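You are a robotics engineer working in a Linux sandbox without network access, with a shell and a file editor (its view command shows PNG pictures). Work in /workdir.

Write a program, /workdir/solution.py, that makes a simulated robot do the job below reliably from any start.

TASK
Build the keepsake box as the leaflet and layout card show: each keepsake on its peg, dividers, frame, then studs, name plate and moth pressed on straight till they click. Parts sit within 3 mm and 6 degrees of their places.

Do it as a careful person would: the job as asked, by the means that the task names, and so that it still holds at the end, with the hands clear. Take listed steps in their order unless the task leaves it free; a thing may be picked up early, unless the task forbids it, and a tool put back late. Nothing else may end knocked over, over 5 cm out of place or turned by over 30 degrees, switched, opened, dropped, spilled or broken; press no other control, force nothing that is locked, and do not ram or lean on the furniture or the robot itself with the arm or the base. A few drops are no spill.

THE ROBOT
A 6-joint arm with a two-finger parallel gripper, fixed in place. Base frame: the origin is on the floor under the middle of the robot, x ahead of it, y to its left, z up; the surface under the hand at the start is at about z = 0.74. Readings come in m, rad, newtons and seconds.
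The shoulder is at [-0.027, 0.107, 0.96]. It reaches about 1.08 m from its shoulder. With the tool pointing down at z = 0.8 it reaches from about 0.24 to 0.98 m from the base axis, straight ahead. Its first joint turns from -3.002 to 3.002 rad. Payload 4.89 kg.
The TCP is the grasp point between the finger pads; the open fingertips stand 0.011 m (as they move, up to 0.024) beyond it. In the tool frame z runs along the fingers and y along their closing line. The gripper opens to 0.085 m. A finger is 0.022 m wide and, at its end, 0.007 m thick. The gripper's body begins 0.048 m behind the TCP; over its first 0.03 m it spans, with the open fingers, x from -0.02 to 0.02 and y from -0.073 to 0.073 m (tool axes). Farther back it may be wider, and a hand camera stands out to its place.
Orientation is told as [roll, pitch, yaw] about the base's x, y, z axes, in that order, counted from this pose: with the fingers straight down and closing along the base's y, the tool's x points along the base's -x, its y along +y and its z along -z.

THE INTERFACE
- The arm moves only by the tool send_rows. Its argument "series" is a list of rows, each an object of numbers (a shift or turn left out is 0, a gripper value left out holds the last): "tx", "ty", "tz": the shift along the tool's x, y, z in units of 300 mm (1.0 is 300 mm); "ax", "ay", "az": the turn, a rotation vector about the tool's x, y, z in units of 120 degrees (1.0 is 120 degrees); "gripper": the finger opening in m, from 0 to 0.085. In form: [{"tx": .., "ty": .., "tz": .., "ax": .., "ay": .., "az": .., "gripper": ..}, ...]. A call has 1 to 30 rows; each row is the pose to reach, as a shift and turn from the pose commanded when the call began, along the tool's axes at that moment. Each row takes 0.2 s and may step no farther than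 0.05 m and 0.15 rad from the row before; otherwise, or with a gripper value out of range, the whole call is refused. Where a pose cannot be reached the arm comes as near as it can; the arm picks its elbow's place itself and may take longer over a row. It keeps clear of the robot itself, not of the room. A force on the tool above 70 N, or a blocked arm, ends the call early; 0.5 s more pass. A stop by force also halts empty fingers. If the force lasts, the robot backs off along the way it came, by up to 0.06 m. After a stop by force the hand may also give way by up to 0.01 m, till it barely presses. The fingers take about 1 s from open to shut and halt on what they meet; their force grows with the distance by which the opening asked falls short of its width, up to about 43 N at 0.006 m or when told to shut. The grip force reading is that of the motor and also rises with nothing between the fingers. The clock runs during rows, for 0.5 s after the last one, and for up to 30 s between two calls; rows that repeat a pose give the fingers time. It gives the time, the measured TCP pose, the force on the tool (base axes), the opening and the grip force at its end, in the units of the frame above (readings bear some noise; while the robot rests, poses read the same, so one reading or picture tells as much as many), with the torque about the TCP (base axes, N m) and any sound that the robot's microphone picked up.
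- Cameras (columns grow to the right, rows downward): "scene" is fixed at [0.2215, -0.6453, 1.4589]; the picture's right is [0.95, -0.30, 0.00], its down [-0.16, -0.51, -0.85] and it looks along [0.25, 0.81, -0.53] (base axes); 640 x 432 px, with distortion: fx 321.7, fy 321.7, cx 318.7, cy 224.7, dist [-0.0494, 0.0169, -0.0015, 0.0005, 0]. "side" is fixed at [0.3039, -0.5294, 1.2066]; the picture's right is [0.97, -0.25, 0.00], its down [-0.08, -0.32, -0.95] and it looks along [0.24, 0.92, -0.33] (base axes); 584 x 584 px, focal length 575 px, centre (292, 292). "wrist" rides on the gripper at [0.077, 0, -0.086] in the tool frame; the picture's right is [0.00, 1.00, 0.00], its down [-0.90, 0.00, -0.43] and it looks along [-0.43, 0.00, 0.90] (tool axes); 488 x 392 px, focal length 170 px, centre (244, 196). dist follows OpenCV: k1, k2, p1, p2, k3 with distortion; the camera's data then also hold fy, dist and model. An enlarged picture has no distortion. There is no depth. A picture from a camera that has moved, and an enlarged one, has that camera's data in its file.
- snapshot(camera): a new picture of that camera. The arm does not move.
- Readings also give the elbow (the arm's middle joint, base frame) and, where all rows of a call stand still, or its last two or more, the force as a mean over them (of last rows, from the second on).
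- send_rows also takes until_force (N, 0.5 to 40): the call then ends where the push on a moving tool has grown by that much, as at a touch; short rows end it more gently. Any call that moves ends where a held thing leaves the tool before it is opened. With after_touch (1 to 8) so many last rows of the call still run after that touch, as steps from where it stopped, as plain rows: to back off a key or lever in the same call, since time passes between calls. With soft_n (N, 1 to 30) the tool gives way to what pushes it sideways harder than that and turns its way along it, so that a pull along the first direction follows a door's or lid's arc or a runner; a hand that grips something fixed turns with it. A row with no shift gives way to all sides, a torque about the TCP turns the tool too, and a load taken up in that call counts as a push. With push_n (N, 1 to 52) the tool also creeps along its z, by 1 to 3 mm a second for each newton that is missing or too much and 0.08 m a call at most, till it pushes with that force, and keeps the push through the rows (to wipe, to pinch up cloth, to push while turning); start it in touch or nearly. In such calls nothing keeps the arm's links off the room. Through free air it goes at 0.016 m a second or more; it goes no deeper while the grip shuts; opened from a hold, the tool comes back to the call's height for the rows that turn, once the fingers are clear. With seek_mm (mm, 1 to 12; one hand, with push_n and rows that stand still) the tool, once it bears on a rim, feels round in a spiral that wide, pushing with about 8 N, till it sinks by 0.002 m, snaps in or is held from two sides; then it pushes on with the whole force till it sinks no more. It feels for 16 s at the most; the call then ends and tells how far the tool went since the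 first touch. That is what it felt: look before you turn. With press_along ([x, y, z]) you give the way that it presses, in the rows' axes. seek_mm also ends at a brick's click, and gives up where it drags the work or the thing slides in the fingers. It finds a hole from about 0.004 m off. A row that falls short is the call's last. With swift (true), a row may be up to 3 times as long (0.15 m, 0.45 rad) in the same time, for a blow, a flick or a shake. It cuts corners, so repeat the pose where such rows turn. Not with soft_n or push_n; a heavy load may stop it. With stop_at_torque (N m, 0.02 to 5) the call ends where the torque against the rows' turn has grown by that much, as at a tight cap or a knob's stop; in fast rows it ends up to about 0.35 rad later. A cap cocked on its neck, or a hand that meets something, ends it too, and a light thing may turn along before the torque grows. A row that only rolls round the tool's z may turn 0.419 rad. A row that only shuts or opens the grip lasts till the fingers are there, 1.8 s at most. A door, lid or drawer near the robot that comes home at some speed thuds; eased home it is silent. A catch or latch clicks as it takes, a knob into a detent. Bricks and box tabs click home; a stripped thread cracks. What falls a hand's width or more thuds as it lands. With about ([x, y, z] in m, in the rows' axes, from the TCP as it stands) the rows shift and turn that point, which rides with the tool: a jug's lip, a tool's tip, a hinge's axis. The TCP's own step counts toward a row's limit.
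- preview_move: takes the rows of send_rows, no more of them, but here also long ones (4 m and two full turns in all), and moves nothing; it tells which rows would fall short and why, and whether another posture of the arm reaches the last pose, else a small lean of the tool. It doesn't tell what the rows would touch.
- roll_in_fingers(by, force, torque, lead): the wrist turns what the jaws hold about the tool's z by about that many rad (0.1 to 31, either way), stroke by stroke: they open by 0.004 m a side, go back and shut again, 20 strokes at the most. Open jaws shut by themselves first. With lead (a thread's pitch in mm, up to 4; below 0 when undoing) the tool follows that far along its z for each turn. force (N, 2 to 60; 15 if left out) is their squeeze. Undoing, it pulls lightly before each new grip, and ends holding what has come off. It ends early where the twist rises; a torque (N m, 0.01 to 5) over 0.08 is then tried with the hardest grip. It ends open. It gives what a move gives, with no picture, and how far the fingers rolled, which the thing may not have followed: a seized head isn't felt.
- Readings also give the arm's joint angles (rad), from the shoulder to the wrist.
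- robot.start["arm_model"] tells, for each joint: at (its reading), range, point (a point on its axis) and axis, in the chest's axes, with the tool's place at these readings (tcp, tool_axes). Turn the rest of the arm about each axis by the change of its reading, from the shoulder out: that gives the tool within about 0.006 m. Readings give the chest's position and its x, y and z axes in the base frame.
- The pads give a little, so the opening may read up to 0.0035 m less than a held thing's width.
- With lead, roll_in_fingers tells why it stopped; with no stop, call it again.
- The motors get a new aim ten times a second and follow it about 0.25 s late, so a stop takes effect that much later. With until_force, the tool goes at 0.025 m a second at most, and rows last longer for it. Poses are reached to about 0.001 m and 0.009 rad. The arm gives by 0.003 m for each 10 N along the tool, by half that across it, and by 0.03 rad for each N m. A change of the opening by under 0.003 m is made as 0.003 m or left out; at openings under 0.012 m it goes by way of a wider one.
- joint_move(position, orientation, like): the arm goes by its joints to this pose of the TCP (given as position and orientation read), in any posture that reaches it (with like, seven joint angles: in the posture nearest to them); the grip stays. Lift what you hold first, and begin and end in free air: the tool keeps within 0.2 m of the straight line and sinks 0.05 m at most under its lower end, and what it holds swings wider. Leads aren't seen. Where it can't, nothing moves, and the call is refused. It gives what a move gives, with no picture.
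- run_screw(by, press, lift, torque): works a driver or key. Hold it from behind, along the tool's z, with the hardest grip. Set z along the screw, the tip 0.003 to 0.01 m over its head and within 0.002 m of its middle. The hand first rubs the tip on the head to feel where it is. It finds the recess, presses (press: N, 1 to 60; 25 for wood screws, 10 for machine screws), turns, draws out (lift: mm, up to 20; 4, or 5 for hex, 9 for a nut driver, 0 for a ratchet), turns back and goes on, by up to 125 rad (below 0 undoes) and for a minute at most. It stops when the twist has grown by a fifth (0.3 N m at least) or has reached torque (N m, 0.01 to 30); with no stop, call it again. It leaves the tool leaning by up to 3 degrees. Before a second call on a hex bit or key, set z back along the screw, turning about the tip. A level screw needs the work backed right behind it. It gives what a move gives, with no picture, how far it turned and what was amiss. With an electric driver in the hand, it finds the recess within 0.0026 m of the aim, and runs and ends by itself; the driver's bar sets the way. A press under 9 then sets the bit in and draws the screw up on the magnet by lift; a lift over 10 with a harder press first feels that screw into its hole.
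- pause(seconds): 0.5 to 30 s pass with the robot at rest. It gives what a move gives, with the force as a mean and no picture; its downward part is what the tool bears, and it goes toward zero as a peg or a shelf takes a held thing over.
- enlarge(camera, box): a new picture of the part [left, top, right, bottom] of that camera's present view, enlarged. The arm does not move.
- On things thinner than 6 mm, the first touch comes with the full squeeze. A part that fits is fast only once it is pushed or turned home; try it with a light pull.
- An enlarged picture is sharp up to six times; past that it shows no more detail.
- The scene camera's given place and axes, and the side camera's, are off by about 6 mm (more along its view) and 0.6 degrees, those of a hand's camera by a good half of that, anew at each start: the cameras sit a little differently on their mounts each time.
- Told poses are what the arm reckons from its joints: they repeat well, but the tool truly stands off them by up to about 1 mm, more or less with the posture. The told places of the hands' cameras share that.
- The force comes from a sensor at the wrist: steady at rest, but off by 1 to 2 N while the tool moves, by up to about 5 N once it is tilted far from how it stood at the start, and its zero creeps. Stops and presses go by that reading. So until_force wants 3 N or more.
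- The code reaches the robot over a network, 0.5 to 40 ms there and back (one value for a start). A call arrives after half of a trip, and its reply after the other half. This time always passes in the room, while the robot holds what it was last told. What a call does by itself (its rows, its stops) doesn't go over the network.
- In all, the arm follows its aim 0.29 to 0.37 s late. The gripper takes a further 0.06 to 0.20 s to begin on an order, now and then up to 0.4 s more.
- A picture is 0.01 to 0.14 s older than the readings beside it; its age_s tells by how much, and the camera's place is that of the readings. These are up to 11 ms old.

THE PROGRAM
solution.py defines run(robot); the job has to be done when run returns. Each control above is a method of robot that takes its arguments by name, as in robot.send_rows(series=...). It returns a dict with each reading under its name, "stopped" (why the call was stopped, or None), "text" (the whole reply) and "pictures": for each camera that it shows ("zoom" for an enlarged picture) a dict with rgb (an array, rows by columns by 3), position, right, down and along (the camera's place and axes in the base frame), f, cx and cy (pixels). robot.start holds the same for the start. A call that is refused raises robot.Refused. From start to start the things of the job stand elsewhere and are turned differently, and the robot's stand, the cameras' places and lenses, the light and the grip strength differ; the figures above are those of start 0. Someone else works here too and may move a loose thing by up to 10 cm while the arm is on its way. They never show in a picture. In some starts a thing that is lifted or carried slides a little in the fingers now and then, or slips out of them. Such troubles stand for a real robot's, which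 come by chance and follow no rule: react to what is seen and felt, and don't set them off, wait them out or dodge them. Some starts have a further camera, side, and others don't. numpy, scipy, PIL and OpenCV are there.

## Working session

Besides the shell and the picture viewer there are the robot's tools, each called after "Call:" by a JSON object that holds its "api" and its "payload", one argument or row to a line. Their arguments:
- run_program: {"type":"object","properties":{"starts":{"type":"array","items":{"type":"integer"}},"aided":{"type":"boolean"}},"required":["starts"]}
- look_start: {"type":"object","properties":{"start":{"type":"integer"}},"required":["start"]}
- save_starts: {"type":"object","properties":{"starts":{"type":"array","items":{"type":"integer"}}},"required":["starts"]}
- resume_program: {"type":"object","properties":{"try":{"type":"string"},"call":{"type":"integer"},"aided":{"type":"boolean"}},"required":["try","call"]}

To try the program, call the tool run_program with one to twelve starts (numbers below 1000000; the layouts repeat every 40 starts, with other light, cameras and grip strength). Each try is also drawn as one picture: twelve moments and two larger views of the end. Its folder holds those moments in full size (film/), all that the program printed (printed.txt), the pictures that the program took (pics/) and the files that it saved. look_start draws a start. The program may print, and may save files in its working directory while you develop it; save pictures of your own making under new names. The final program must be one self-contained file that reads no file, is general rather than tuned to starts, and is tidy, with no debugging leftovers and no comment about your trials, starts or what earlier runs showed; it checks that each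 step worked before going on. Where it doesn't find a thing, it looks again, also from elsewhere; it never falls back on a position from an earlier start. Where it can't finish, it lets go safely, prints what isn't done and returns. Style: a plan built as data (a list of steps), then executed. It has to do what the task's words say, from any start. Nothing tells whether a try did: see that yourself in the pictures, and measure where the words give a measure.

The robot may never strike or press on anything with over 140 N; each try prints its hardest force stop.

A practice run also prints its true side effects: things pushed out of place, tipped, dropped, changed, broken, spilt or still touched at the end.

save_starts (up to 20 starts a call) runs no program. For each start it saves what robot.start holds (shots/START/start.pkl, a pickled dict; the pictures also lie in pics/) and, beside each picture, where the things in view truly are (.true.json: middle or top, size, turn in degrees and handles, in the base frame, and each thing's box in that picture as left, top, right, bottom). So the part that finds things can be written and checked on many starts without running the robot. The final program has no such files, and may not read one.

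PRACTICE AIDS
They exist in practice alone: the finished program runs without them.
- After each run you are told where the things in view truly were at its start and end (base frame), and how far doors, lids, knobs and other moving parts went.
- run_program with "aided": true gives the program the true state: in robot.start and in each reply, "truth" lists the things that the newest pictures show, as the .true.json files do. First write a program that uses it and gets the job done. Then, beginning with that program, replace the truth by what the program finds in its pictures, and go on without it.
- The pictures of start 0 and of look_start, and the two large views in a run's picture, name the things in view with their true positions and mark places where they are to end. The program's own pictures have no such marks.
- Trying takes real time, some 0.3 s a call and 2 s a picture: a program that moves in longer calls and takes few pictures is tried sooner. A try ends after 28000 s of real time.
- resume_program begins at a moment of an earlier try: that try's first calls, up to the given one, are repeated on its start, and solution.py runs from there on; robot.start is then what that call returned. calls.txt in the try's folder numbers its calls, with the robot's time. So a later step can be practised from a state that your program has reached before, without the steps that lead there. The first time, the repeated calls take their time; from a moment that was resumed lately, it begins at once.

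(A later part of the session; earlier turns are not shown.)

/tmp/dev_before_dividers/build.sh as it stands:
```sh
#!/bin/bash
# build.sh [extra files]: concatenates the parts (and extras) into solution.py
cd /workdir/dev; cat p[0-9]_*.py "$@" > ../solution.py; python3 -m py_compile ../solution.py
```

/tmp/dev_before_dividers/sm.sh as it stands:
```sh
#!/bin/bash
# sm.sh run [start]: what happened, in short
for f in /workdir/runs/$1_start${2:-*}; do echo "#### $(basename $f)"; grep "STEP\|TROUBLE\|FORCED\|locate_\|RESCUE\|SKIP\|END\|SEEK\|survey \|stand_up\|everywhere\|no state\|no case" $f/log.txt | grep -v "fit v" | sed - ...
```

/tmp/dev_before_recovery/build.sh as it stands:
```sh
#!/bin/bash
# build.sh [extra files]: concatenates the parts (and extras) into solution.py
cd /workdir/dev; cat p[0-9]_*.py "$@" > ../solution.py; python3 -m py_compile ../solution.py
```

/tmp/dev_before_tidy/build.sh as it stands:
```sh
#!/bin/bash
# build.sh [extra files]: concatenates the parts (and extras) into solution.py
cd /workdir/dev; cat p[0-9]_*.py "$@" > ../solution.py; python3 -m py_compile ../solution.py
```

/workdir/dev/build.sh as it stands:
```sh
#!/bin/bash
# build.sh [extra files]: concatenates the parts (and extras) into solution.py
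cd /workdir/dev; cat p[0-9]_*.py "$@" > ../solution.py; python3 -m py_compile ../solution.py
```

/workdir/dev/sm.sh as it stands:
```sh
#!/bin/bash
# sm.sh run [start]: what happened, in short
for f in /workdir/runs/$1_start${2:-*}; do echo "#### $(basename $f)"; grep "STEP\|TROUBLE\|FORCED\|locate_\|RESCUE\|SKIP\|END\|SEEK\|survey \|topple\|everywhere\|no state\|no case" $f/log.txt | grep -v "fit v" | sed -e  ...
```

```bash
cd /workdir && bash dev/build.sh && wc -l solution.py && bash dev/sm.sh 041 160 | awk '/STEP 15/,0' | head -30; echo; bash dev/sm.sh 041 170 | head -50
```

```text
2260 solution.py
[956] == STEP 15 stud
[973] FORCED DROP at [-148. 108. 87.] tilt 0 pit -0 yaw 105
[976] !! TROUBLE in travel a move was stopped: the part slipped out (forced)
[996] locate_small v326-329 [-152. 110. 16.] tilt 1 pit 1 yaw 85 score 0.5 cpu 5
[996] locate_small v326-329 [-152. 110. 16.] tilt 1 pit 1 yaw 47 score 0.5 cpu 3
[999] NO GRIP -> RESCUE by shove
[999] !! TROUBLE in shove there is no room to grip it
[1019] locate_small v336-339 [-151. 110. 15.] tilt 61 pit 0 yaw -115 score 0.5 cpu 2
[1019] locate_small v336-339 [-151. 110. 15.] tilt 61 pit 0 yaw -114 score 0.5 cpu 2
[1021] NO GRIP -> RESCUE by shove
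[1021] !! TROUBLE in shove there is no room to grip it
[1041] locate_small v346-349 [-152. 110. 16.] tilt 2 pit -1 yaw 86 score 0.4 cpu 3
[1041] locate_small v346-349 [-152. 110. 16.] tilt 2 pit -1 yaw 86 score 0.4 cpu 2
[1043] NO GRIP -> RESCUE by shove
[1043] !! TROUBLE in shove there is no room to grip it
[1063] locate_small v356-359 [-152. 111. 16.] tilt 3 pit -2 yaw 66 score 0.4 cpu 2
[1063] locate_small v356-359 [-152. 110. 16.] tilt 2 pit -1 yaw 46 score 0.4 cpu 3
[1065] NO GRIP -> RESCUE by shove
[1065] !! TROUBLE in shove there is no room to grip it
[1085] locate_small v366-369 [-152. 110. 16.] tilt 2 pit -1 yaw 46 score 0.5 cpu 2
[1085] locate_small v366-369 [-152. 110. 16.] tilt 2 pit -2 yaw 66 score 0.5 cpu 2
[1087] NO GRIP -> RESCUE by shove
[1087] !! TROUBLE in shove there is no room to grip it
[1107] locate_small v376-379 [-151. 110. 16.] tilt 1 pit -0 yaw 46 score 0.5 cpu 3
[1107] locate_small v376-379 [-151. 110. 16.] tilt 1 pit -1 yaw 66 score 0.5 cpu 2
[1109] NO GRIP -> RESCUE by shove
[1109] !! TROUBLE in shove there is no room to grip it
[1129] locate_small v386-389 [-152. 111. 16.] tilt 1 pit -1 yaw 46 score 0.5 cpu 2
[1129] locate_small v386-389 [-152. 111. 16.] tilt 1 pit -1 yaw 46 score 0.5 cpu 2
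[1131] NO GRIP -> RESCUE by shove

#### 041_start170
[51] survey 16 blobs 2 boards True ['frame', 'short divider', 'long divider', 'short divider', 'long divider']
[51] == STEP 0 reel
[68] FORCED DROP at [230. 127. 62.] tilt 0 pit 0 yaw -108
[71] !! TROUBLE in travel a move was stopped: the part slipped out (forced)
[90] locate_small v40-43 [226. 82. 14.] tilt 179 pit 0 yaw 65 score 0.7 cpu 5
[92] NO GRIP -> RESCUE by shove
[118] locate_small v50-53 [198. 82. 14.] tilt 179 pit 0 yaw 45 score 0.8 cpu 5
[121] NO GRIP -> RESCUE by shove
[121] !! TROUBLE in shove there is no room to grip it
[140] locate_small v60-63 [198. 82. 14.] tilt 180 pit 0 yaw 64 score 0.8 cpu 4
[143] NO GRIP -> RESCUE by shove
[143] !! TROUBLE in shove there is no room to grip it
[162] locate_small v70-73 [198. 82. 14.] tilt 180 pit 0 yaw 46 score 0.8 cpu 5
[165] NO GRIP -> RESCUE by shove
[165] !! TROUBLE in shove there is no room to grip it
[184] locate_small v80-83 [198. 82. 14.] tilt 180 pit 0 yaw 46 score 0.8 cpu 5
[187] NO GRIP -> RESCUE by shove
[187] !! TROUBLE in shove there is no room to grip it
[206] locate_small v90-93 [197. 82. 14.] tilt 180 pit 0 yaw 45 score 0.8 cpu 4
[209] NO GRIP -> RESCUE by shove
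[209] !! TROUBLE in shove there is no room to grip it
[228] locate_small v100-103 [198. 82. 14.] tilt 180 pit 0 yaw 64 score 0.8 cpu 4
[231] NO GRIP -> RESCUE by shove
[231] !! TROUBLE in shove there is no room to grip it
[250] locate_small v110-113 [198. 82. 14.] tilt 180 pit 0 yaw 45 score 0.8 cpu 5
[253] NO GRIP -> RESCUE by shove
[253] !! TROUBLE in shove there is no room to grip it
[272] locate_small v120-123 [198. 82. 14.] tilt 179 pit 0 yaw 45 score 0.8 cpu 6
[275] NO GRIP -> RESCUE by shove
[275] !! TROUBLE in shove there is no room to grip it
[294] locate_small v130-133 [198. 82. 14.] tilt 180 pit 0 yaw 46 score 0.8 cpu 5
[297] NO GRIP -> RESCUE by shove
[297] !! TROUBLE in shove there is no room to grip it
[316] locate_small v140-143 [198. 82. 14.] tilt 180 pit 0 yaw 46 score 0.8 cpu 6
[319] NO GRIP -> RESCUE by shove
[319] !! TROUBLE in shove there is no room to grip it
[338] locate_small v150-153 [198. 82. 14.] tilt 180 pit 0 yaw 45 score 0.8 cpu 5
[341] NO GRIP -> RESCUE by shove
[341] !! TROUBLE in shove there is no room to grip it
[360] locate_small v160-163 [198. 82. 14.] tilt 179 pit 1 yaw 64 score 0.8 cpu 5
[363] NO GRIP -> RESCUE by shove
[363] !! TROUBLE in shove there is no room to grip it
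[363] SKIP there is no room to grip it
[363] == STEP 1 thimble
[389] == STEP 2 bead
[406] FORCED DROP at [65. 61. 78.] tilt 0 pit -0 yaw 105
[409] !! TROUBLE in travel a move was stopped: the part slipped out (forced)
[429] locate_small v185-188 [84. 58. 18.] tilt 107 pit 2 yaw 90 score 0.8 cpu 4
[432] NO GRIP -> RESCUE by shove
```

```bash
cd /workdir && cat dev/p4_kinds.py
```

```text
# ---------------------------------------------------------------- the parts

@dataclass
class Grip:
    """A way to hold a part: the tool's pose in the part's axes. Only an exact grip is fit for building.
    A grip of a fallen part has `down`, the tool's axes for putting it down; `reach` is how much
    deeper the fingers go to feel for the table."""
    pose: Pose
    width: float
    play: float = 12.0
    cost: float = 0.0
    exact: bool = True
    rock: float = 0.0
    down: np.ndarray = None
    reach: float = 0.0
    topples: bool = False

    @property
    def release(self):
        """The opening that lets go."""
        return max(self.width + 6, 12)

    def tool(self, part):
        """The tool's pose for a part at this pose; a part in a slot may be rocked about its foot."""
        return part @ Pose(R=turn(self.rock * X)) @ self.pose

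    def way_up(self, part):
        """The line along which the fingers come down, as its shift for each mm of height."""
        closing = self.tool(part).R[:, 1] * (self.down is not None)
        return (Z - closing[2] * closing) / (1 - closing[2] ** 2)


def pinch(point, yaw, lean, width, inset=11.0, **options):
    """A grip in which the fingertips' edge passes through the point, `inset` from its lower end."""
    axes = tool_axes(yaw, lean)
    return Grip(Pose(point - axes @ (np.copysign(11 - inset, lean), 0, tip_length(width)), axes), width, **options)


def low_pinches(height, yaws, width, shifts=(0,), cost=0.0, exact=True):
    """Grips of a low thing, upright ones and leaning ones for reaching far."""
    for yaw, lean, shift, play in product(yaws, (0, 15, 25, 35, 45, -15, -30, -45), shifts, (12, 6)):
        inset = min(11, 2 / max(abs(np.sin(lean * DEG)), 0.01))
        point = shift * level(yaw) + (height + inset * abs(np.sin(lean * DEG))) * Z
        yield pinch(point, yaw, lean * DEG, width, inset, play=play, exact=exact and lean == 0 and shift == 0,
                    cost=cost + abs(lean) / 8 + abs(shift) / 2 + (12 - play) / 2)


@dataclass(eq=False)
class Kind:
    """A sort of part. Its origin is the middle of its underside. It fits in `turns` ways round;
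    `looks` are its tones against the table and the root of its area from above; `yaws` are
    the turns from which a first fit starts, none if its outline is round."""
    name: str
    shape: Body
    blocks: list
    grips: list
    turns: int
    looks: tuple = ()
    yaws: tuple = (0, np.pi)

    @property
    def height(self):
        return max(b.corners()[:, 2].max() for b in self.blocks)

    @cached_property
    def middle(self):
        return self.height / 2 * Z

    @cached_property
    def plain_shape(self):
        """Its shape for fits in front of any background."""
        shape = copy(self.shape)
        shape.key = None
        return shape

    @property
    def is_round(self):
        return self.turns == ROUND

    def unlikeness(self, blob):
        """How little the blob's tones and size are like those of this kind."""
        flank = 0.8 * np.ptp(self.shape.points, axis=0)[1:].prod()
        seen = np.r_[blob.tone, np.sqrt(max(blob.area - flank * (blob.slant - 0.3), 0.6 * blob.area))]
        return min(np.linalg.norm((seen - look) / (0.16, 0.07, 0.04, 3.0)) for look in self.looks)

    @property
    def freedom(self):
        return SLIDE_AND_TURN if self.yaws else SLIDE

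    def poses_like(self, pose):
        return [pose @ flat((0, 0, 0), 2 * np.pi * k / self.turns) for k in range(self.turns)]


@dataclass(eq=False)
class Part:
    kind: Kind
    pose: Pose

    def blocks(self):
        return [b.moved(self.pose) for b in self.kind.blocks]

    def corners(self, margin=0.0):
        return np.vstack([Block(b.pose, b.half + margin).corners() for b in self.blocks()])

    def points(self):
        return self.pose @ self.kind.shape.points

    @property
    def middle(self):
        return self.pose @ self.kind.middle

    def turned(self, vector):
        """The part turned about its middle, in its own axes."""
        return Part(self.kind, self.pose @ Pose(self.kind.middle, turn(vector)) @ Pose(-self.kind.middle))

    @property
    def roll(self):
        """How far it is turned about its length from standing upright."""
        return np.arctan2(self.pose.R[2, 1], self.pose.R[2, 2])

    def sits_at(self, seat):
        """Whether it is at the seat, in one of the ways that it fits."""
        return (apart(self.pose.p, seat.p) < 2.5 and abs(self.pose.p[2] - seat.p[2]) < 3
                and self.pose.tilt < (14 if self.kind.is_round else 4) * DEG
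                and (self.kind.is_round or abs(wrap(self.pose.yaw - seat.yaw, 2 * np.pi / self.kind.turns)) < 5 * DEG))


ROUND = 24


def round_kind(name, profile, width, looks, tips=1.5, lobes=0.0):
    """A turned part with this profile; it is this wide for fingertips that stop `tips` over the table."""
    blocks = [post(0, 0, max(r, s), (low, high)) for (r, low), (s, high) in zip(profile, profile[1:]) if high > low]
    yaws = np.arange(ROUND) * 2 * np.pi / ROUND
    return Kind(name, lathe(profile, lobes), blocks, list(low_pinches(tips, yaws, width, (0, -6, 6))), ROUND, looks,
                tuple(yaws[:4]) if lobes else ())


def divider_kind(name, length):
    grips = []
    leans, shifts = (0, -20, 20, -35, 35), (0, -24, 24, -36, 36, -50, 50, -66, 66)
    for yaw, lean, shift, rock, depth in product((0, np.pi), leans, shifts, (0, -4, 4), (24, 17, 12, 8)):
        grip = pinch(np.array((shift, 0, 31 - depth)), yaw, lean * DEG, 3, play=9, rock=rock * DEG,
                     cost=abs(lean) / 6 + abs(shift) / 12 + abs(rock) + (24 - depth) / 2.5)
        near_end = (grip.pose @ CAMERA).inv() @ (31 * Z - length / 2 * level(yaw))
        grip.cost += 4 * (abs(near_end[1]) > near_end[2])
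        grips.append(grip)
    slab = block((-length / 2, length / 2), (-1.5, 1.5), (0, 31))
    return Kind(name, Body([slab.corners()], key=(1, 0, -1)), [slab], grips, 2)


def frame_kind():
    rails = ([block((-111, 111), (s * 69, s * 91), (0, 12)) for s in (-1, 1)] +
             [block((s * 89, s * 111), (-91, 91), (0, 12)) for s in (-1, 1)])
    grips = []
    for side, flip, shift, lean in product(range(4), (0, np.pi), (0, -30, 30), (0, -20, 20)):
        point = flat((0, 0, 0), side * np.pi / 2) @ (shift, 100 if side % 2 else 80, 1.5 + 11 * abs(np.sin(lean * DEG)))
        grips.append(pinch(point, side * np.pi / 2 + flip, lean * DEG, 22, play=14, exact=lean == 0,
                           cost=3 * (side % 2) + abs(shift) / 8 + abs(lean) / 8))
    top = rectangle(111, 91, 12, trim=3) + rectangle(89, 69, 12, sign=-1, trim=3)
    return Kind("frame", Wire(top, key=(-1, 1, 0.3)), rails, grips, 2)


def plate_kind():
    plan = [(np.array((27.2, 4.8)) + 4.5 * level(a)[:2]) * (sx, sy)
            for sx, sy, a in product((-1, 1), (-1, 1), np.linspace(0, np.pi / 2, 5))]
    grips = [*low_pinches(1.5, (0, np.pi), 18.7, (0, -12, 12, -24, 24)),
             *low_pinches(1.5, (-np.pi / 2, np.pi / 2), 63, cost=2, exact=False)]
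    return Kind("name plate", Body([prism(plan, (0, 10))], key=(1, 0, -1)), [block((-32, 32), (-9.5, 9.5), (0, 11))],
                grips, 1, [(0.17, 0.59, -0.03, 37)])


def moth_kind():
    fore = [(0.8, -1.7), (2.5, 5.5), (5.9, 9.6), (11, 12.8), (17.2, 14.5), (20.1, 11.7), (20.1, 6.7), (17.5, 1.9),
            (13.8, -1.8)]
    hind = [(0.5, -2), (13.6, -2.3), (16.2, -6), (16.2, -9.8), (12.7, -13.3), (8.8, -14.7), (4.7, -12.3), (1.7, -8.2)]
    wings = [prism(np.array(wing) * (s, 1), (9.9, 12)) for wing in (fore, hind) for s in (-1, 1)]
    trunk = prism([(0, -11.7), (-1.8, -1.5), (1.8, -1.5), (-1.8, 8.8), (1.8, 8.8), (0, 9.8)], (9.9, 11.8))
    hub = lathe([(7, 0), (7, 9)]).points
    grips = [*low_pinches(1.5, (0, np.pi), 29.6),
             *low_pinches(1.5, (-np.pi / 2, np.pi / 2), 40, (-6, 6), cost=2, exact=False)]
    blocks = [block((-20, 20), (-15, 14.5), (9, 12.5), 4), post(0, 0, 7, (0, 9))]
    return Kind("moth", Body(wings + [trunk, hub], key=(1, 0, -1)), blocks, grips, 1, [(-0.27, 0.86, 0.16, 31)])


REEL = round_kind("reel", [(12, 0), (12, 2.4), (11.4, 3), (11.4, 25), (12, 25.6), (12, 28)], 24,
                  [(0.27, 0.61, -0.02, 27.5)])
THIMBLE = round_kind("thimble", [(10, 0), (10, 2), (9.3, 3.7), (8.1, 18), (6.2, 21.4), (4.8, 22.1), (0, 23)], 18.2,
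                     [(0.35, 0.14, -0.01, 13), (0, 0.1, 0, 20)], tips=4)
BEAD = round_kind("bead", [(7, 0), (10.5, 3), (11.9, 6.7), (12, 10), (11.9, 13.3), (10.5, 17), (7, 20)], 23.8,
                  [(-0.1, -0.7, -0.09, 22.5), (0, -0.4, -0.07, 23.5)])
PAWN = round_kind("pawn", [(11, 0), (11, 8), (7, 11), (4, 17), (7, 18.6), (3.7, 20.4), (6, 23), (6, 26), (2.5, 29)],
                  22, [(-0.66, 0.1, -0.02, 19)])
FLOWER = round_kind("flower", [(9.1, 0), (11.3, 4.4), (12, 14.5), (8.3, 15.5), (7.6, 19.8), (4.6, 20), (3.1, 23)], 23.5,
                    [(0.32, 0.36, -0.28, 23.7)], lobes=0.065)
BELL = round_kind("bell", [(12, 0), (11.8, 1.5), (9, 6.2), (8.3, 15), (6.1, 19), (2.5, 20.7), (2.5, 24), (4, 26),
                           (2, 28.6)], 17.7, [(-0.28, 0.74, 0.15, 21)], tips=6.5)
ACORN = round_kind("acorn", [(7.3, 0), (10.4, 2.6), (11.1, 8.7), (9.5, 9), (9.6, 16.6), (7.1, 22.6), (1.6, 26.8)], 21.8,
                   [(-0.28, 0.72, -0.04, 21.4)])
PULL = round_kind("pull", [(8.5, 0), (8.5, 3), (6.5, 6), (7, 12), (12, 15), (12, 21), (7, 25)], 23.5,
                  [(0.78, 0.14, -0.01, 23)])
BOBBIN = round_kind("bobbin", [(10, 0), (10, 2.4), (9.4, 3), (9.4, 18), (10, 18.6), (10, 21)], 20,
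                    [(0.2, 0.5, 0.08, 22.4)])
STUD = round_kind("stud", [(8, 0), (8, 8.7), (6.3, 10.2), (0, 11)], 16.1, [(0.42, 0.13, -0.01, 13.5)])
LONG, SHORT = divider_kind("long divider", 199), divider_kind("short divider", 159)
FRAME, PLATE, MOTH = frame_kind(), plate_kind(), moth_kind()
DIVIDERS, CAPS = (LONG, SHORT), (STUD, PLATE, MOTH)
REVERSIBLE = (REEL, BEAD, BOBBIN, FRAME)
SMALL_KINDS = (REEL, THIMBLE, BEAD, PAWN, FLOWER, BELL, ACORN, PULL, BOBBIN) + CAPS

# Warmth and greenness against the table, from close by and from any side.
HUES = {REEL: (0.84, -0.18), THIMBLE: (0.16, 0), BEAD: (-0.58, -0.11), PAWN: (0.16, -0.02), FLOWER: (0.44, -0.29),
        BELL: (0.9, 0.19), ACORN: (0.83, -0.03), PULL: (0.16, -0.01), BOBBIN: (0.44, 0.23), STUD: (0.14, 0),
        PLATE: (0.8, -0.03), MOTH: (1.06, 0.21)}

LETTERING = (
    "##..##.#####.#####.####...###...##...##..##.#####.####.",
    "##.###.#####.#####.#####.#####..###..##.##..#####.####.",
    "#####..##....##....##.##.##.##..###..##.##..##....##.#.",
    "#####..####..####..##.##.###....###..####...####..###..",
    "#####..#####.#####.#####.#####.##.#..####...####..####.",
    "#####..####..####..####....###.##.##.#####..##......###",
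    "######.##....##....##....#..##.#####.##.##..##....#..##",
    "##..##.#####.#####.##....#####.#####.##..##.#####.#####",
    "##..##.#####.#####.##.....###.##...#.##..##.#####..###.",
)


def lettering_score(view, pose):
    """How well the name plate's lettering reads if the plate lies about at this pose."""
    colours, _ = Sheet(pose @ Pose(10.5 * Z), (61, 14), 0.25).draw(view)
    wanted = np.array([[mark == "#" for mark in row] for row in LETTERING[::-1]], np.float32)
    return cv2.matchTemplate(colours[..., 2], cv2.resize(wanted, None, fx=4, fy=4), cv2.TM_CCOEFF_NORMED).max()
```

```bash
cd /workdir && cat dev/p6_search.py
```

```text
# ---------------------------------------------------------------- finding a part that has gone astray

LIKELY, PLAIN = 0.45, 0.58
HOLE = Wire([(2.9 * level(a), 2.9 * level(a + np.pi / 6), -level(a + np.pi / 12)) for a in np.arange(12) * np.pi / 6],
            key=(1, 1, 1))
ROUND_THE_HOLE = np.array([[r * level(a) for a in np.arange(32) * np.pi / 16] for r in (4, 4.8, 5.6, 6.4)])


def changes(before, after, bench):
    """The middles of the small patches in which something has appeared since the earlier record."""
    sheet = before.sheet
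    (old, seen), (new, shown) = sheet.draw(before.view), sheet.draw(after.view)
    _, stands_out = against_table(new, shown, bench.table_tone, sheet.cell)
    stands_out |= bench.in_box(sheet.points())
    old, new, shown = tones(old), tones(new), shown & seen
    new -= np.median((new - old)[shown], axis=0)
    differs = np.linalg.norm(np.maximum(0, np.maximum(new - cv2.dilate(old, disc(1)), cv2.erode(old, disc(1)) - new))
                             / (0.14, 0.07, 0.05), axis=2)
    mask = cv2.morphologyEx((shown & stands_out & (differs > 1)).astype(np.uint8), cv2.MORPH_OPEN, disc(1))
    count, labels, stats, _ = cv2.connectedComponentsWithStats(cv2.morphologyEx(mask, cv2.MORPH_CLOSE, disc(3)))
    middles = []
    for i in range(1, count):
        if 50 < stats[i, cv2.CC_STAT_AREA] < 3000:
            rows, columns = np.nonzero(labels == i)
            middles.append(np.average(sheet.point(columns, rows), 0, np.minimum(differs[rows, columns], 4) ** 2))
    return middles


def edge_maps(view, reach):
    """For eight directions, one under the other: how clear an edge lies across it within reach of each pixel."""
    gx, gy = (cv2.Sobel(view.smooth, -1, *order) / 8 for order in ((1, 0), (0, 1)))
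    angles = np.arange(8) * np.pi / 8
    slopes = np.array([np.linalg.norm(gx * np.cos(a) + gy * np.sin(a), axis=2) for a in angles], np.float32)
    clear = np.maximum(slopes - 1.5 * np.roll(slopes, 4, 0), 0)
    maps = [cv2.dilate(c / (c + 3), disc(reach)) * view.open for c in clear]
    return np.vstack([cv2.GaussianBlur(image, (0, 0), reach / 2) for image in maps])


def comb(views, kind, middles):
    """Tries a small part in every attitude with its middle at each of these points. Gives the
    poses whose outlines meet the most edges."""
    centre = middles.mean(0)
    rolls = np.arange(0, 181 if kind.is_round or kind is PLATE else 360, 22.5)
    pitches = (0,) if kind.is_round else (0, -18, 18) if kind is PLATE else (0, -35, 35)
    yaws = range(0, 180, 10) if kind is PLATE else range(0, 360, 20)
    attitudes = [(roll, pitch, yaw) for roll, pitch, yaw in product(rolls, pitches, yaws)
                 if not (kind.is_round and roll % 180 == 0 and yaw > 40)]
    outline = Body(kind.shape.pieces, pitch=2.0)
    seen = [(view, edge_maps(view, 1.2 * view.scale(centre)), view.project(middles),
             np.array([view.scale(p) for p in middles]) / view.scale(centre)) for view in views]
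    found = []
    for R in Rotation.from_euler("xyz", attitudes, degrees=True).as_matrix():
        pose, score = Pose(centre - R @ kind.middle, R), 0
        for view, maps, places, sizes in seen:
            points, normals = outline.outline(view, pose)
            offsets = view.project(pose @ points) - view.project(centre)
            uv = np.clip(places[:, None] + sizes[:, None, None] * offsets, 0, PICTURE - 1).astype(np.float32)
            uv[..., 1] += np.round(np.arctan2(normals[:, 1], normals[:, 0]) * 8 / np.pi) % 8 * PICTURE[1]
            score = score + cv2.remap(maps, uv, None, cv2.INTER_NEAREST).mean(1)
        found.append((score.max(), pose + (middles[score.argmax()] - centre)))
    return [pose for _, pose in sorted(found, key=lambda f: -f[0])[:24]]


def roughness(view, part):
    """How much the brightness changes round the hole. A stud's underside is smooth; its top has a pattern."""
    brightness = tones(view.sample(view.project(part.pose @ ROUND_THE_HOLE)))[..., 0]
    return np.abs(brightness - np.roll(brightness, 2, 1)).mean()


def marks(views, part):
    """How far the underside with its hole, and any lettering on top, are seen where they should be."""
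    total = 0.0
    facing = [(part.pose.R[:, 2] @ unit(view.pose.p - part.middle), view) for view in views]
    below = [view for towards, view in facing if towards < -0.3]
    if below:
        total += fit(below, HOLE, part.pose, FREE[:3], (1.0, 0.6))[1] - 0.45
    if below and part.kind is STUD:
        total -= np.mean([roughness(view, part) for view in below]) > 0.07
    above = [view for towards, view in facing if towards > 0.3]
    if above and part.kind is PLATE:
        total += 2 * (max(lettering_score(view, part.pose) for view in above) - 0.45)
    return total


def off_colour(views, part, table_tone):
    """By how much the hue within a small part's outline is farther from its own than light can explain."""
    patches = [view.smooth[cv2.erode(part.kind.shape.mask(view, part.pose), disc(2)) * view.open > 0] for view in views]
    hues = [tones(patch[::5]).mean(0)[1:] - table_tone[1:] for patch in patches if len(patch)]
    if not hues:
        return 1.0
    return max(0.0, np.linalg.norm((np.median(hues, axis=0) - HUES[part.kind]) / (0.25, 0.16)) - 1.15)


def locate_small(views, kind, middles, bench):
    """The likeliest pose of a small part whose middle is at one of these points, and the share that fits."""
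    found = []
    for start in comb(views, kind, middles):
        pose, share = fit(views, kind.shape, start, FREE, (2.5, 1.5, 1.0, 0.7))
        part = Part(kind, pose)
        flips = [np.pi * axis for axis in (X, Y, Z)] if kind is PLATE else [np.pi * X] * (kind is STUD)
        for way in [part] + [part.turned(flip) for flip in flips]:
            if way is not part and kind is STUD:
                way.pose, share = fit(views, kind.shape, way.pose, FREE, (2.5, 1.0, 0.7))
            doubt = 0.03 * np.clip(bench.afloat(way.points()) - 0.8, 0, 8) + off_colour(views, way, bench.table_tone)
            found.append((share + 0.25 * marks(views, way) - doubt, way))
    if kind in CAPS and apart(bench.seat.p, middles.mean(0)) < 25:
        starts = [bench.seat + proud * Z for proud in (0, 2, 4)]
        pose, share = best_fit(views, kind.shape, starts, kind.freedom, (2.5, 1.0, 0.7))
        on_its_pin = Part(kind, pose.at_height(bench.seat.p[2]))
        if on_its_pin.sits_at(bench.seat):
            found.append((share + 0.15 - off_colour(views, Part(kind, pose), bench.table_tone), on_its_pin))
    score, part = max(found, key=lambda f: f[0])
    return part, score


def hue_map(view, kind, bench):
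    """1 where the view shows the hue of a big part that nothing known explains, below 0 where it shows another."""
    warmth, green = np.moveaxis(tones(view.smooth)[..., 1:] - bench.table_tone[1:], -1, 0)
    like = (warmth < -0.08) & (green > 0.12) if kind is FRAME else (warmth > 0.24) & (green < -0.005)
    known = [b for part in bench.built + bench.loose for b in part.blocks()] + bench.rack_blocks()
    explained = Body([Block(b.pose, b.half + 1.0).corners() for b in known]).mask(view, Pose())
    table = bench.sheet.seen_from(view, bench.top) > Body([b.corners() for b in bench.boards]).mask(view, Pose())
    return (np.where(like, table * (1.0 - 0.9 * explained), -0.7) * view.open).astype(np.float32)


def locate_big(views, kind, point, bench):
    """The likeliest pose of a divider or the frame near the point, and the share that fits. Many poses are
    tried against the hues in the views; the best of them, and its seat, are laid on the edges."""
    if kind is FRAME:
        points = Wire(rectangle(105, 85, 6) + rectangle(95, 75, 6), pitch=22).points
        normal, spread, steps = Z, (0.3, 0.3), (0.06, 0.06, 0.1)
    else:
        half = kind.blocks[0].half[0]
        points = np.array(list(product(np.linspace(4 - half, half - 4, 16), (0,), (-12, -4, 4, 12))))
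        normal, spread, steps = Y, (np.pi / 2, 0.25), (0.3, 0.06, 0.1)
    maps = [cv2.GaussianBlur(hue_map(view, kind, bench), (0, 0), 2.5 * view.scale(point)) for view in views]

    def score(trials):
        axes = Rotation.from_euler("xyz", trials[:, 3:]).as_matrix()
        placed = trials[:, None, :3] + points @ axes.transpose(0, 2, 1)
        total = -0.1 * np.maximum(np.abs(placed[..., 2].min(1) - bench.z - 30) - 30, 0)
        for view, image in zip(views, maps):
            sight = view.pose.p - trials[:, :3]
            area = (np.abs((axes @ normal * unit(sight)).sum(1)) + 0.1) * 300 ** 2 / (sight ** 2).sum(1)
            total += area * view.sample(view.project(placed), image).mean(1)
        return total

    random, found = np.random.default_rng(0), []
    middle, extent = np.r_[point[:2], bench.z + 35, 0, 0, 0], (120, 120, 35, *spread, np.pi / 2)
    rough = [bench.seat] if apart(bench.seat.p, point) < 120 else []
    for _ in range(4):
        trials = middle + random.uniform(-1, 1, (24000, 6)) * extent
        for size in 0.75 ** np.arange(12):
            best = trials[np.argsort(-score(trials))[:60]]
            trials = np.r_[best, best.repeat(40, 0) + size * random.normal(size=(2400, 6)) * (14, 14, 10, *steps)]
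        R = Rotation.from_euler("xyz", best[0, 3:]).as_matrix()
        rough.append(Pose(best[0, :3] - R @ kind.middle, R))
    shape = kind.shape if kind is FRAME else kind.plain_shape
    for start in rough:
        pose, share = best_fit(views, shape, [start + k * Z for k in (0, -3, 3)], FREE, (4, 2.5, 1.5, 0.8))
        placed = pose @ (points + kind.middle)
        lit = 1 - 0.95 * bench.in_box(placed)
        hues = [np.average(view.sample(view.project(placed), image), weights=lit) for view, image in zip(views, maps)]
        afloat = bench.afloat(pose @ np.vstack([b.skin(4) for b in kind.blocks]))
        found.append((share + 1.5 * min(0.0, np.median(hues) - 0.25) - 0.03 * max(0.0, afloat - 3), Part(kind, pose)))
    score, part = max(found, key=lambda f: f[0])
    if kind in DIVIDERS:
        part = max(part, part.turned(np.pi * X), key=lambda way: slot_contrast(views, way))
    return part, score


def slot_contrast(views, part):
    """How plainly a divider's two slots show where they should be."""
    offset, heights = (32.2, (19, 29)) if part.kind is LONG else (25.5, (2, 12))
    spots = np.array(list(product((-offset, offset), (0,), np.linspace(*heights, 5))))
    total = 0.0
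    for view in views:
        if abs(part.pose.R[:, 1] @ unit(view.pose.p - part.middle)) > 0.4:
            line = [tones(view.sample(view.project(part.pose @ (spots + d * X)))) for d in range(-7, 8)]
            total += np.linalg.norm(np.array(line[5:10]) - (line[0] + line[-1]) / 2, axis=2).mean(1).max()
    return total + 0.05 * part.pose.R[2, 2]


def evened(part, bench):
    """The part with its pose made exact, if it is seen to stand or lie about level."""
    kind = part.kind
    if kind in REVERSIBLE and part.pose.tilt > np.pi / 2:
        part = part.turned(np.pi * X)
    if kind not in DIVIDERS:
        stands = abs(part.pose.p[2] - bench.z) < 2 and part.pose.tilt < (3 if kind is FRAME else 14) * DEG
        return Part(kind, flat((*part.middle[:2], bench.z), part.pose.yaw)) if stands else part
    if (np.abs(bench.seat.inv() @ part.points() - kind.middle) < kind.blocks[0].half + (6, 2, 2.5)).all():
        return Part(kind, bench.seat)
    if part.middle[2] < bench.z + 4.5:
        on_its_face = Pose(R=turn(np.sign(part.roll) * np.pi / 2 * X)) @ Pose(-kind.middle)
        return Part(kind, flat((*part.middle[:2], bench.z + 1.5), part.pose.yaw) @ on_its_face)
    off = wrap(part.roll, np.pi / 2)
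    if abs(off) < 8 * DEG:
        part = part.turned(-off * X)
    if abs(part.pose.R[2, 1]) > 0.999:
        slab, blocks = part.blocks()[0], bench.known_blocks()
        core = Block(slab.pose, slab.half - (2, 0, 2)).skin(2)
        lifts = [up for up in np.arange(-3, 3, 0.25) if clearance(core + up * Z, blocks, 1) >= 0]
        part.pose += (lifts[0] if lifts and lifts[0] > -3 else 0) * Z
    return part


class Finder(Scout):
    """Finds loose parts. `astray` is where the part in work was last had, if it has got away."""

    def __init__(self, robot):
        super().__init__(robot)
        self.astray = None

    def find(self, kind):
        """A loose part of this kind, newly measured."""
        usual = self.search_table if kind in SMALL_KINDS else self.search_frame if kind is FRAME else self.search_rack
        if self.astray is not None:
            part = self.search_near(kind, self.astray, 130)
            if part:
                return part
            self.look_round(np.r_[self.astray[:2], self.bench.z])
        part = usual(kind)
        if not part:
            self.survey()
            for blob in self.bench.blobs:
                blob.is_not.clear()
            part = usual(kind) or self.search_everywhere(kind)
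        if not part:
            raise Stuck("it was not found")
        return part

    def search_near(self, kind, point, radius):
        """Examines what has newly come to lie within about this distance of the point."""
        if kind not in SMALL_KINDS:
            return self.examine_big(kind, point) or self.examine_big(kind, self.bench.box.p)
        leads, box = [], self.bench.box
        for before in [self.box_record] + self.tile_records:
            sheet = before.sheet
            beyond = np.abs(sheet.pose.inv() @ point)[:2] - np.array(sheet.size) / 2 + 30
            if np.linalg.norm(np.maximum(beyond, 0)) < radius:
                after = self.record(sheet.pose.p - 10 * Z, sheet.size)
                for middle in changes(before, after, self.bench):
                    in_box = (np.abs(box.inv() @ middle)[:2] < np.array(BOX_PATCH) / 2 - 15).all()
                    if in_box == (before is self.box_record) and all(apart(middle, other) > 12 for other, _ in leads):
                        leads.append((middle, after.view.pose.p))
        return self.follow(kind, sorted(leads, key=lambda lead: apart(lead[0], point))[:5])

    def follow(self, kind, leads):
        """Examines the leads till one is plainly the part; else it takes the likeliest, if that will do."""
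        best, most = None, LIKELY
        for lead, camera in leads:
            part, score = self.examine_small(kind, lead, camera)
            if score > most:
                best, most = part, score
            if most > PLAIN:
                break
        return best and self.take_note(best)

    def search_everywhere(self, kind):
        """Searches the box and the whole table for a part that may lie anyhow."""
        bench = self.bench
        if kind in SMALL_KINDS:
            leads = [(blob.pose.p, blob.pose.p + HIGH * Z) for blob in sorted(bench.blobs, key=kind.unlikeness)[:6]]
            return self.search_near(kind, bench.box.p, 2000) or self.follow(kind, leads)
        places = [pose.p for pose in (bench.rack, bench.box) if pose] + [bench.box @ (x, y, 0) for x, y in TILES]
        return next(filter(None, (self.examine_big(kind, place) for place in places)), None)

    def examine_small(self, kind, lead, camera):
        """Looks from all sides for a small part on the line from the camera through the lead."""
        bench = self.bench
        line = lead + (np.arange(4, 80, 2)[:, None] + bench.z - lead[2]) * (camera - lead) / (camera - lead)[2]
        middles = (line[:, None] + np.array(list(product(range(-12, 13, 2), range(-12, 13, 2), (0,))))).reshape(-1, 3)
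        gaps = np.min([middles[:, 2] - bench.z] + [b.distance(middles) for b in bench.known_blocks()], 0)
        middles = middles[(gaps > 1) & (gaps < 17)]
        if len(middles) == 0:
            return None, 0.0
        views = self.look_all_round(np.median(middles, 0) - 10 * Z, 190, 48)
        part, score = locate_small(views, kind, middles, bench)
        if 0.2 < score < PLAIN:
            middles += (part.middle - middles.mean(0)) * (1, 1, 0)
            return max((part, score), locate_small(views, kind, middles, bench), key=lambda found: found[1])
        return part, score

    def examine_big(self, kind, point):
        """Looks from all sides for a divider or the frame; again from over it, if it is seen off to one side."""
        for _ in range(2):
            point = np.r_[point[:2], self.bench.z + 55]
            views = self.look_all_round(point, 270, 180)
            part, score = locate_big(views, kind, point, self.bench)
            if score < 0.25 or apart(part.middle, point) < 50:
                break
            point = part.middle
        return self.take_note(part) if score > 0.4 and len(views) > 1 else None

    def take_note(self, part):
        """Lists a part that was found astray, and renews what is known of its neighbours."""
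        bench = self.bench
        part = evened(part, bench)
        bench.loose.append(part)
        bench.blobs = [blob for blob in bench.blobs if blob.block().distance(part.middle) > 0]
        self.look_round(np.r_[part.middle[:2], bench.z])
        return part
```

```bash
cd /workdir && python3 dev/v.py 3 1 041_start170:56,57,60,182,185 2>&1 | tail -3; cat dev/v.py | tail -30
```

```text
    r,s,ids=a.split(':'); raw=ids.endswith('r'); ids=[int(i) for i in ids.strip('r').split(',')]; f=glob.glob(f'/workdir/runs/{r}_start{s}*')[0] if not os.path.isdir(f'/workdir/runs/{r}_start{s}') else f'/workdir/runs/{r}_start{s}'; F=fits(f)
    ^^^^^^^
ValueError: not enough values to unpack (expected 3, got 2)
# v.py cols scale run:start:view[,view] ...   shows views with their logged fits
exec(open('/workdir/dev/lib.py').read())
def fits(f):
    out=[]
    with open(f+'/fits.pkl','rb') as h:
        while True:
            try: out.append(pickle.load(h))
            except EOFError: return out
def shp(n):
    s=globals()[n]; return s.shape if isinstance(s,Kind) else s
if __name__=='__main__':
    ims=[]
    for a in sys.argv[3:]:
        r,s,ids=a.split(':'); raw=ids.endswith('r'); ids=[int(i) for i in ids.strip('r').split(',')]; f=glob.glob(f'/workdir/runs/{r}_start{s}*')[0] if not os.path.isdir(f'/workdir/runs/{r}_start{s}') else f'/workdir/runs/{r}_start{s}'; F=fits(f)
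        for v in load(f,ids):
            im=bgr(v,mask=False); G=[q for q in F if q['v']==v.n]
            if G and ('recognise' in G[0]['who']): G=[max(G,key=lambda q:q['share'])]
            if not raw:
                for q in G:
                    if 'rack' in q['who'] and q['share']<0.4: continue
                    try:
                        for u in v.project(Pose(q['p'],q['R'])@shp(q['shape']).outline(v,Pose(q['p'],q['R']))[0]): cv2.circle(im,tuple(np.round(u*8).astype(int)),4,(0,255,0),-1,cv2.LINE_AA,3)
                    except Exception as e: pass
            ims.append(im)
    show(ims,int(sys.argv[1]),float(sys.argv[2]))
```

```bash
cd /workdir && python3 dev/v.py 3 1 041:170:56,60,61,185,186 041:160:324,326,327,328 2>&1 | tail -3
```

```text
(no output)
```

View /workdir/pics/m.png

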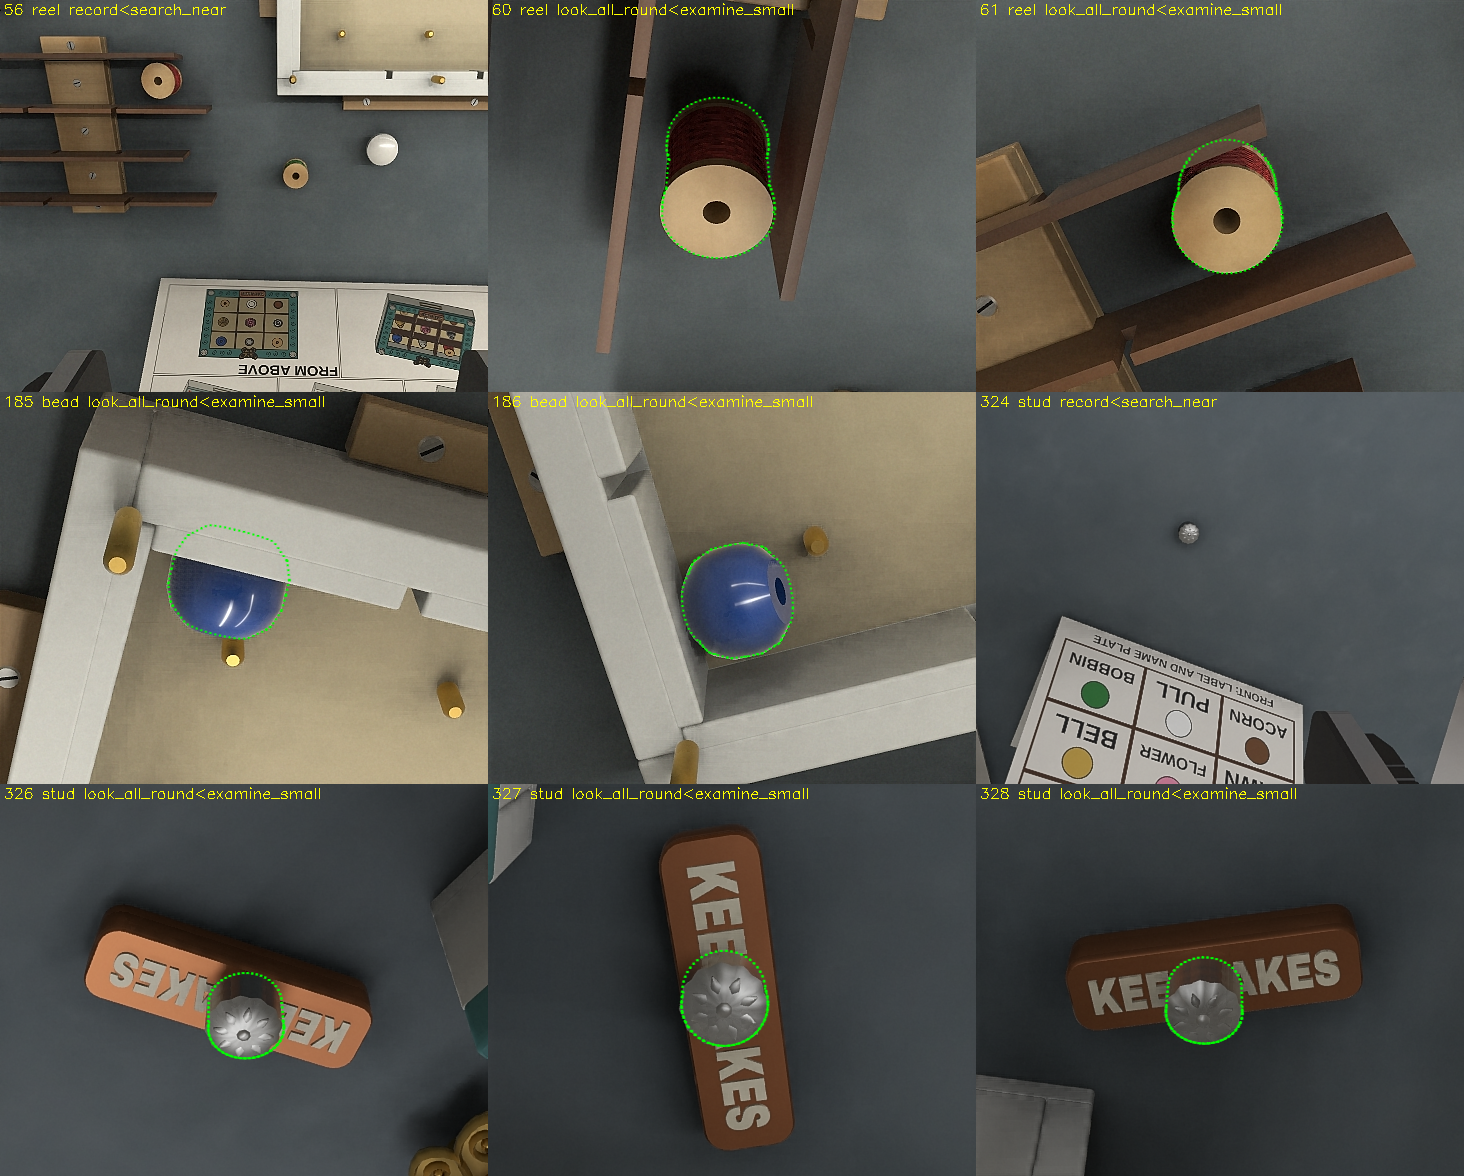

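```bash
cd /workdir && cat dev/p3_table.py | sed -n 1,80p; cat dev/lib.py
```

```text
# ---------------------------------------------------------------- telling things from the table

BOARD_SLOPE = 64 * DEG
RACK_SLOTS = np.array([-52.5, -17.5, 17.5, 52.5])
RACK_TOP = Wire(rectangle(22, 66, 14, trim=2), key=(1, 0.3, -0.5), pitch=2)


def tones(rgb):
    """Colours as brightness, warmth and greenness; a change of light only adds to them."""
    r, g, b = np.moveaxis(np.log(np.asarray(rgb, np.float32) + 6), -1, 0)
    return np.stack([(r + g + b) / 3, r - b, g - (r + b) / 2], -1)


def disc(radius):
    return cv2.getStructuringElement(cv2.MORPH_ELLIPSE, (2 * int(radius) + 1,) * 2)


def against_table(colours, shown, table_tone, cell):
    """The tones counted from those of the bare table nearby, and where they stand out."""
    tone = tones(colours)
    bare = shown & (np.linalg.norm(tone[..., 1:] - table_tone[1:], axis=2) < 0.11)
    if bare.sum() < 100:
        return tone - table_tone, shown
    ground = np.median(tone[bare], axis=0)
    bare &= np.abs(tone[..., 0] - ground[0]) < 0.5
    for width in (40, 14):
        size = tuple(max(2, int(n * cell / 4)) for n in bare.shape[::-1])
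        sums = np.dstack([(tone - ground) * bare[..., None], bare]).astype(np.float32)
        sums = cv2.GaussianBlur(cv2.resize(sums, size, interpolation=cv2.INTER_AREA), (0, 0), width / 4)
        sums = cv2.resize(sums, bare.shape[::-1])
        ground = ground + sums[..., :3] / (sums[..., 3:] + 0.02)
        differs = tone - ground
        hue = np.linalg.norm(differs[..., 1:], axis=2)
        bare = shown & (hue < 0.09) & (differs[..., 0] < 0.18) & (differs[..., 0] > -0.3)
    return differs, shown & ((hue > 0.13) | (differs[..., 0] > 0.2) | (differs[..., 0] < -0.45))


@dataclass(eq=False)
class Blob:
    """A small thing seen on the table, not yet named."""
    pose: Pose
    size: np.ndarray
    area: float
    tone: np.ndarray
    slant: float
    is_not: set = field(default_factory=set)

    def block(self):
        half = np.maximum(self.size / 2, 10)
        return Block(self.pose, np.r_[half, 19], 0.8 * half.min())

    @property
    def is_dull(self):
        """Whether it is dark and has no hue: a shadow, unless it is the black pawn."""
        return self.tone[0] < -0.45 and np.linalg.norm(self.tone[1:]) < 0.08


def find_blobs(view, sheet, differs, stands_out, usable):
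    """The small patches that stand out and lie well inside the usable part of the sheet."""
    mask = cv2.morphologyEx(stands_out.astype(np.uint8), cv2.MORPH_CLOSE, disc(2.5 / sheet.cell))
    mask = cv2.morphologyEx(mask, cv2.MORPH_OPEN, disc(2 / sheet.cell))
    inside = cv2.erode(usable.astype(np.uint8), disc(2), borderValue=0)
    blobs = []
    for contour in cv2.findContours(mask, cv2.RETR_EXTERNAL, cv2.CHAIN_APPROX_NONE)[0]:
        area = cv2.contourArea(contour) * sheet.cell ** 2
        if not 60 < area < 2200 or not inside[contour[:, 0, 1], contour[:, 0, 0]].all():
            continue
        patch = cv2.drawContours(np.zeros_like(mask), [contour], 0, 1, -1) > 0
        points = sheet.point(*np.nonzero(patch)[::-1])
        middle = points.mean(0)
        pose = flat(middle, bearing(np.linalg.eigh(np.cov(points[:, :2].T))[1][:, 1]))
        size = np.ptp(pose.inv() @ points, axis=0)[:2]
        if size[0] < 80 and size[1] > 7:
            slant = apart(middle, view.pose.p) / (view.pose.p - middle)[2]
            blobs.append(Blob(pose, size, area, differs[patch].mean(0), slant))
    return blobs


def overview(sheet, views, table_tone):
    """Joins views: where bare table was seen, and the tones in the nearest view."""
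import glob,pickle,sys,os,json
for _f in sorted(glob.glob('/workdir/dev/p[0-9]_*.py')): exec(compile(open(_f).read(),_f,'exec'))
sys.path.insert(0,'/workdir/dev')
from mont import mont
np.set_printoptions(precision=2,suppress=True,linewidth=170)
class O: pass
def load(folder,tags=None,eye=None):
    out=[]; n=0
    with open(folder+'/views.pkl','rb') as f:
        while True:
            try: d=pickle.load(f)
            except EOFError: break
            n+=1
            if tags is not None and not (tags(n-1,d['tag']) if callable(tags) else (d['tag'] in tags or n-1 in tags)): continue
            h=O(); h.pose=Pose(d['p'],d['R']); h.gap=d['gap']; e=eye or O()
            if eye is None: e.error=Pose(d['ep'],d['eR'])
            d['pic']['rgb']=cv2.imdecode(d['pic']['rgb'],1)
            v=View(d['pic'],h,e); v.tag=d['tag']; v.n=n-1; out.append(v)
    return out
def bgr(v,label=True,mask=False):
    i=np.ascontiguousarray(v.rgb[...,::-1]).copy()
    if mask: cv2.drawContours(i,cv2.findContours(1-v.open,0,1)[0],-1,(0,0,255),1)
    if label: cv2.putText(i,'%d %s'%(v.n,v.tag),(3,14),0,0.5,(0,255,255),1)
    return i
def show(ims,cols,scale=1): mont(list(ims),cols,'/workdir/pics/m.png',scale)
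def old(run,idx):
    """views of the early experiments on start 0"""
    G=pickle.load(open(f'/workdir/runs/{run}_start0/geo.pkl','rb')); out=[]
    for i in idx:
        tag,pic,r=G[i]; rob=O(); rob.start=dict(r or G[0][2]); h=Hand(rob); e=O(); e.error=Pose((-1.57,1.51,-3.56+0.5),turn(np.array([-0.1,3.9,1.9])/1000))
        v=View(pic,h,e); v.tag=tag; v.n=i; out.append(v)
    return out
def grid(v,pose,size,cell,step=10,gain=1):
    sh=Sheet(pose,size,cell); c,ok=sh.draw(v); im=np.ascontiguousarray(np.clip(c*gain,0,255)[::-1,:,::-1].astype(np.uint8)); h,w=im.shape[:2]; o=im.copy()
    for x in np.arange(-1000,1000,step):
        u=int(round((w-1)/2+x/cell)); r=int(round((h-1)/2-x/cell))
        cv2.line(o,(u,0),(u,h),(0,0,255) if x==0 else (255,255,0),1); cv2.line(o,(0,r),(w,r),(0,0,255) if x==0 else (255,255,0),1)
        cv2.putText(im,'%d'%x,(u+2,h-3),0,0.35,(0,255,255),1); cv2.putText(im,'%d'%x,(2,r-2),0,0.35,(0,255,255),1)
    return cv2.addWeighted(im,0.7,o,0.3,0)
def draw(im,v,shape,pose,col=(0,255,0)):
    for u in v.project(pose@shape.outline(v,pose)[0]): cv2.circle(im,tuple(np.round(u*8).astype(int)),6,col,-1,cv2.LINE_AA,3)
    return im
def getbox(f):
    b=pickle.load(open(f+'/box2.pkl','rb')); e=O(); e.error=Pose(b['ep'],b['eR']); return Pose(b['p'],b['R']),e
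def truth(n):
    T={}
    for f in glob.glob(f'/workdir/shots/{n}/pics/*.true.json'):
        for t in json.load(open(f))['things']: T[(t['name'],tuple(t['centre']))]=t
    return [(t['name'].split()[-1] if 'divider' not in t['name'] else t['name'].split()[0],np.array(t['centre'])*1000,t['yaw']) for t in T.values()]
```

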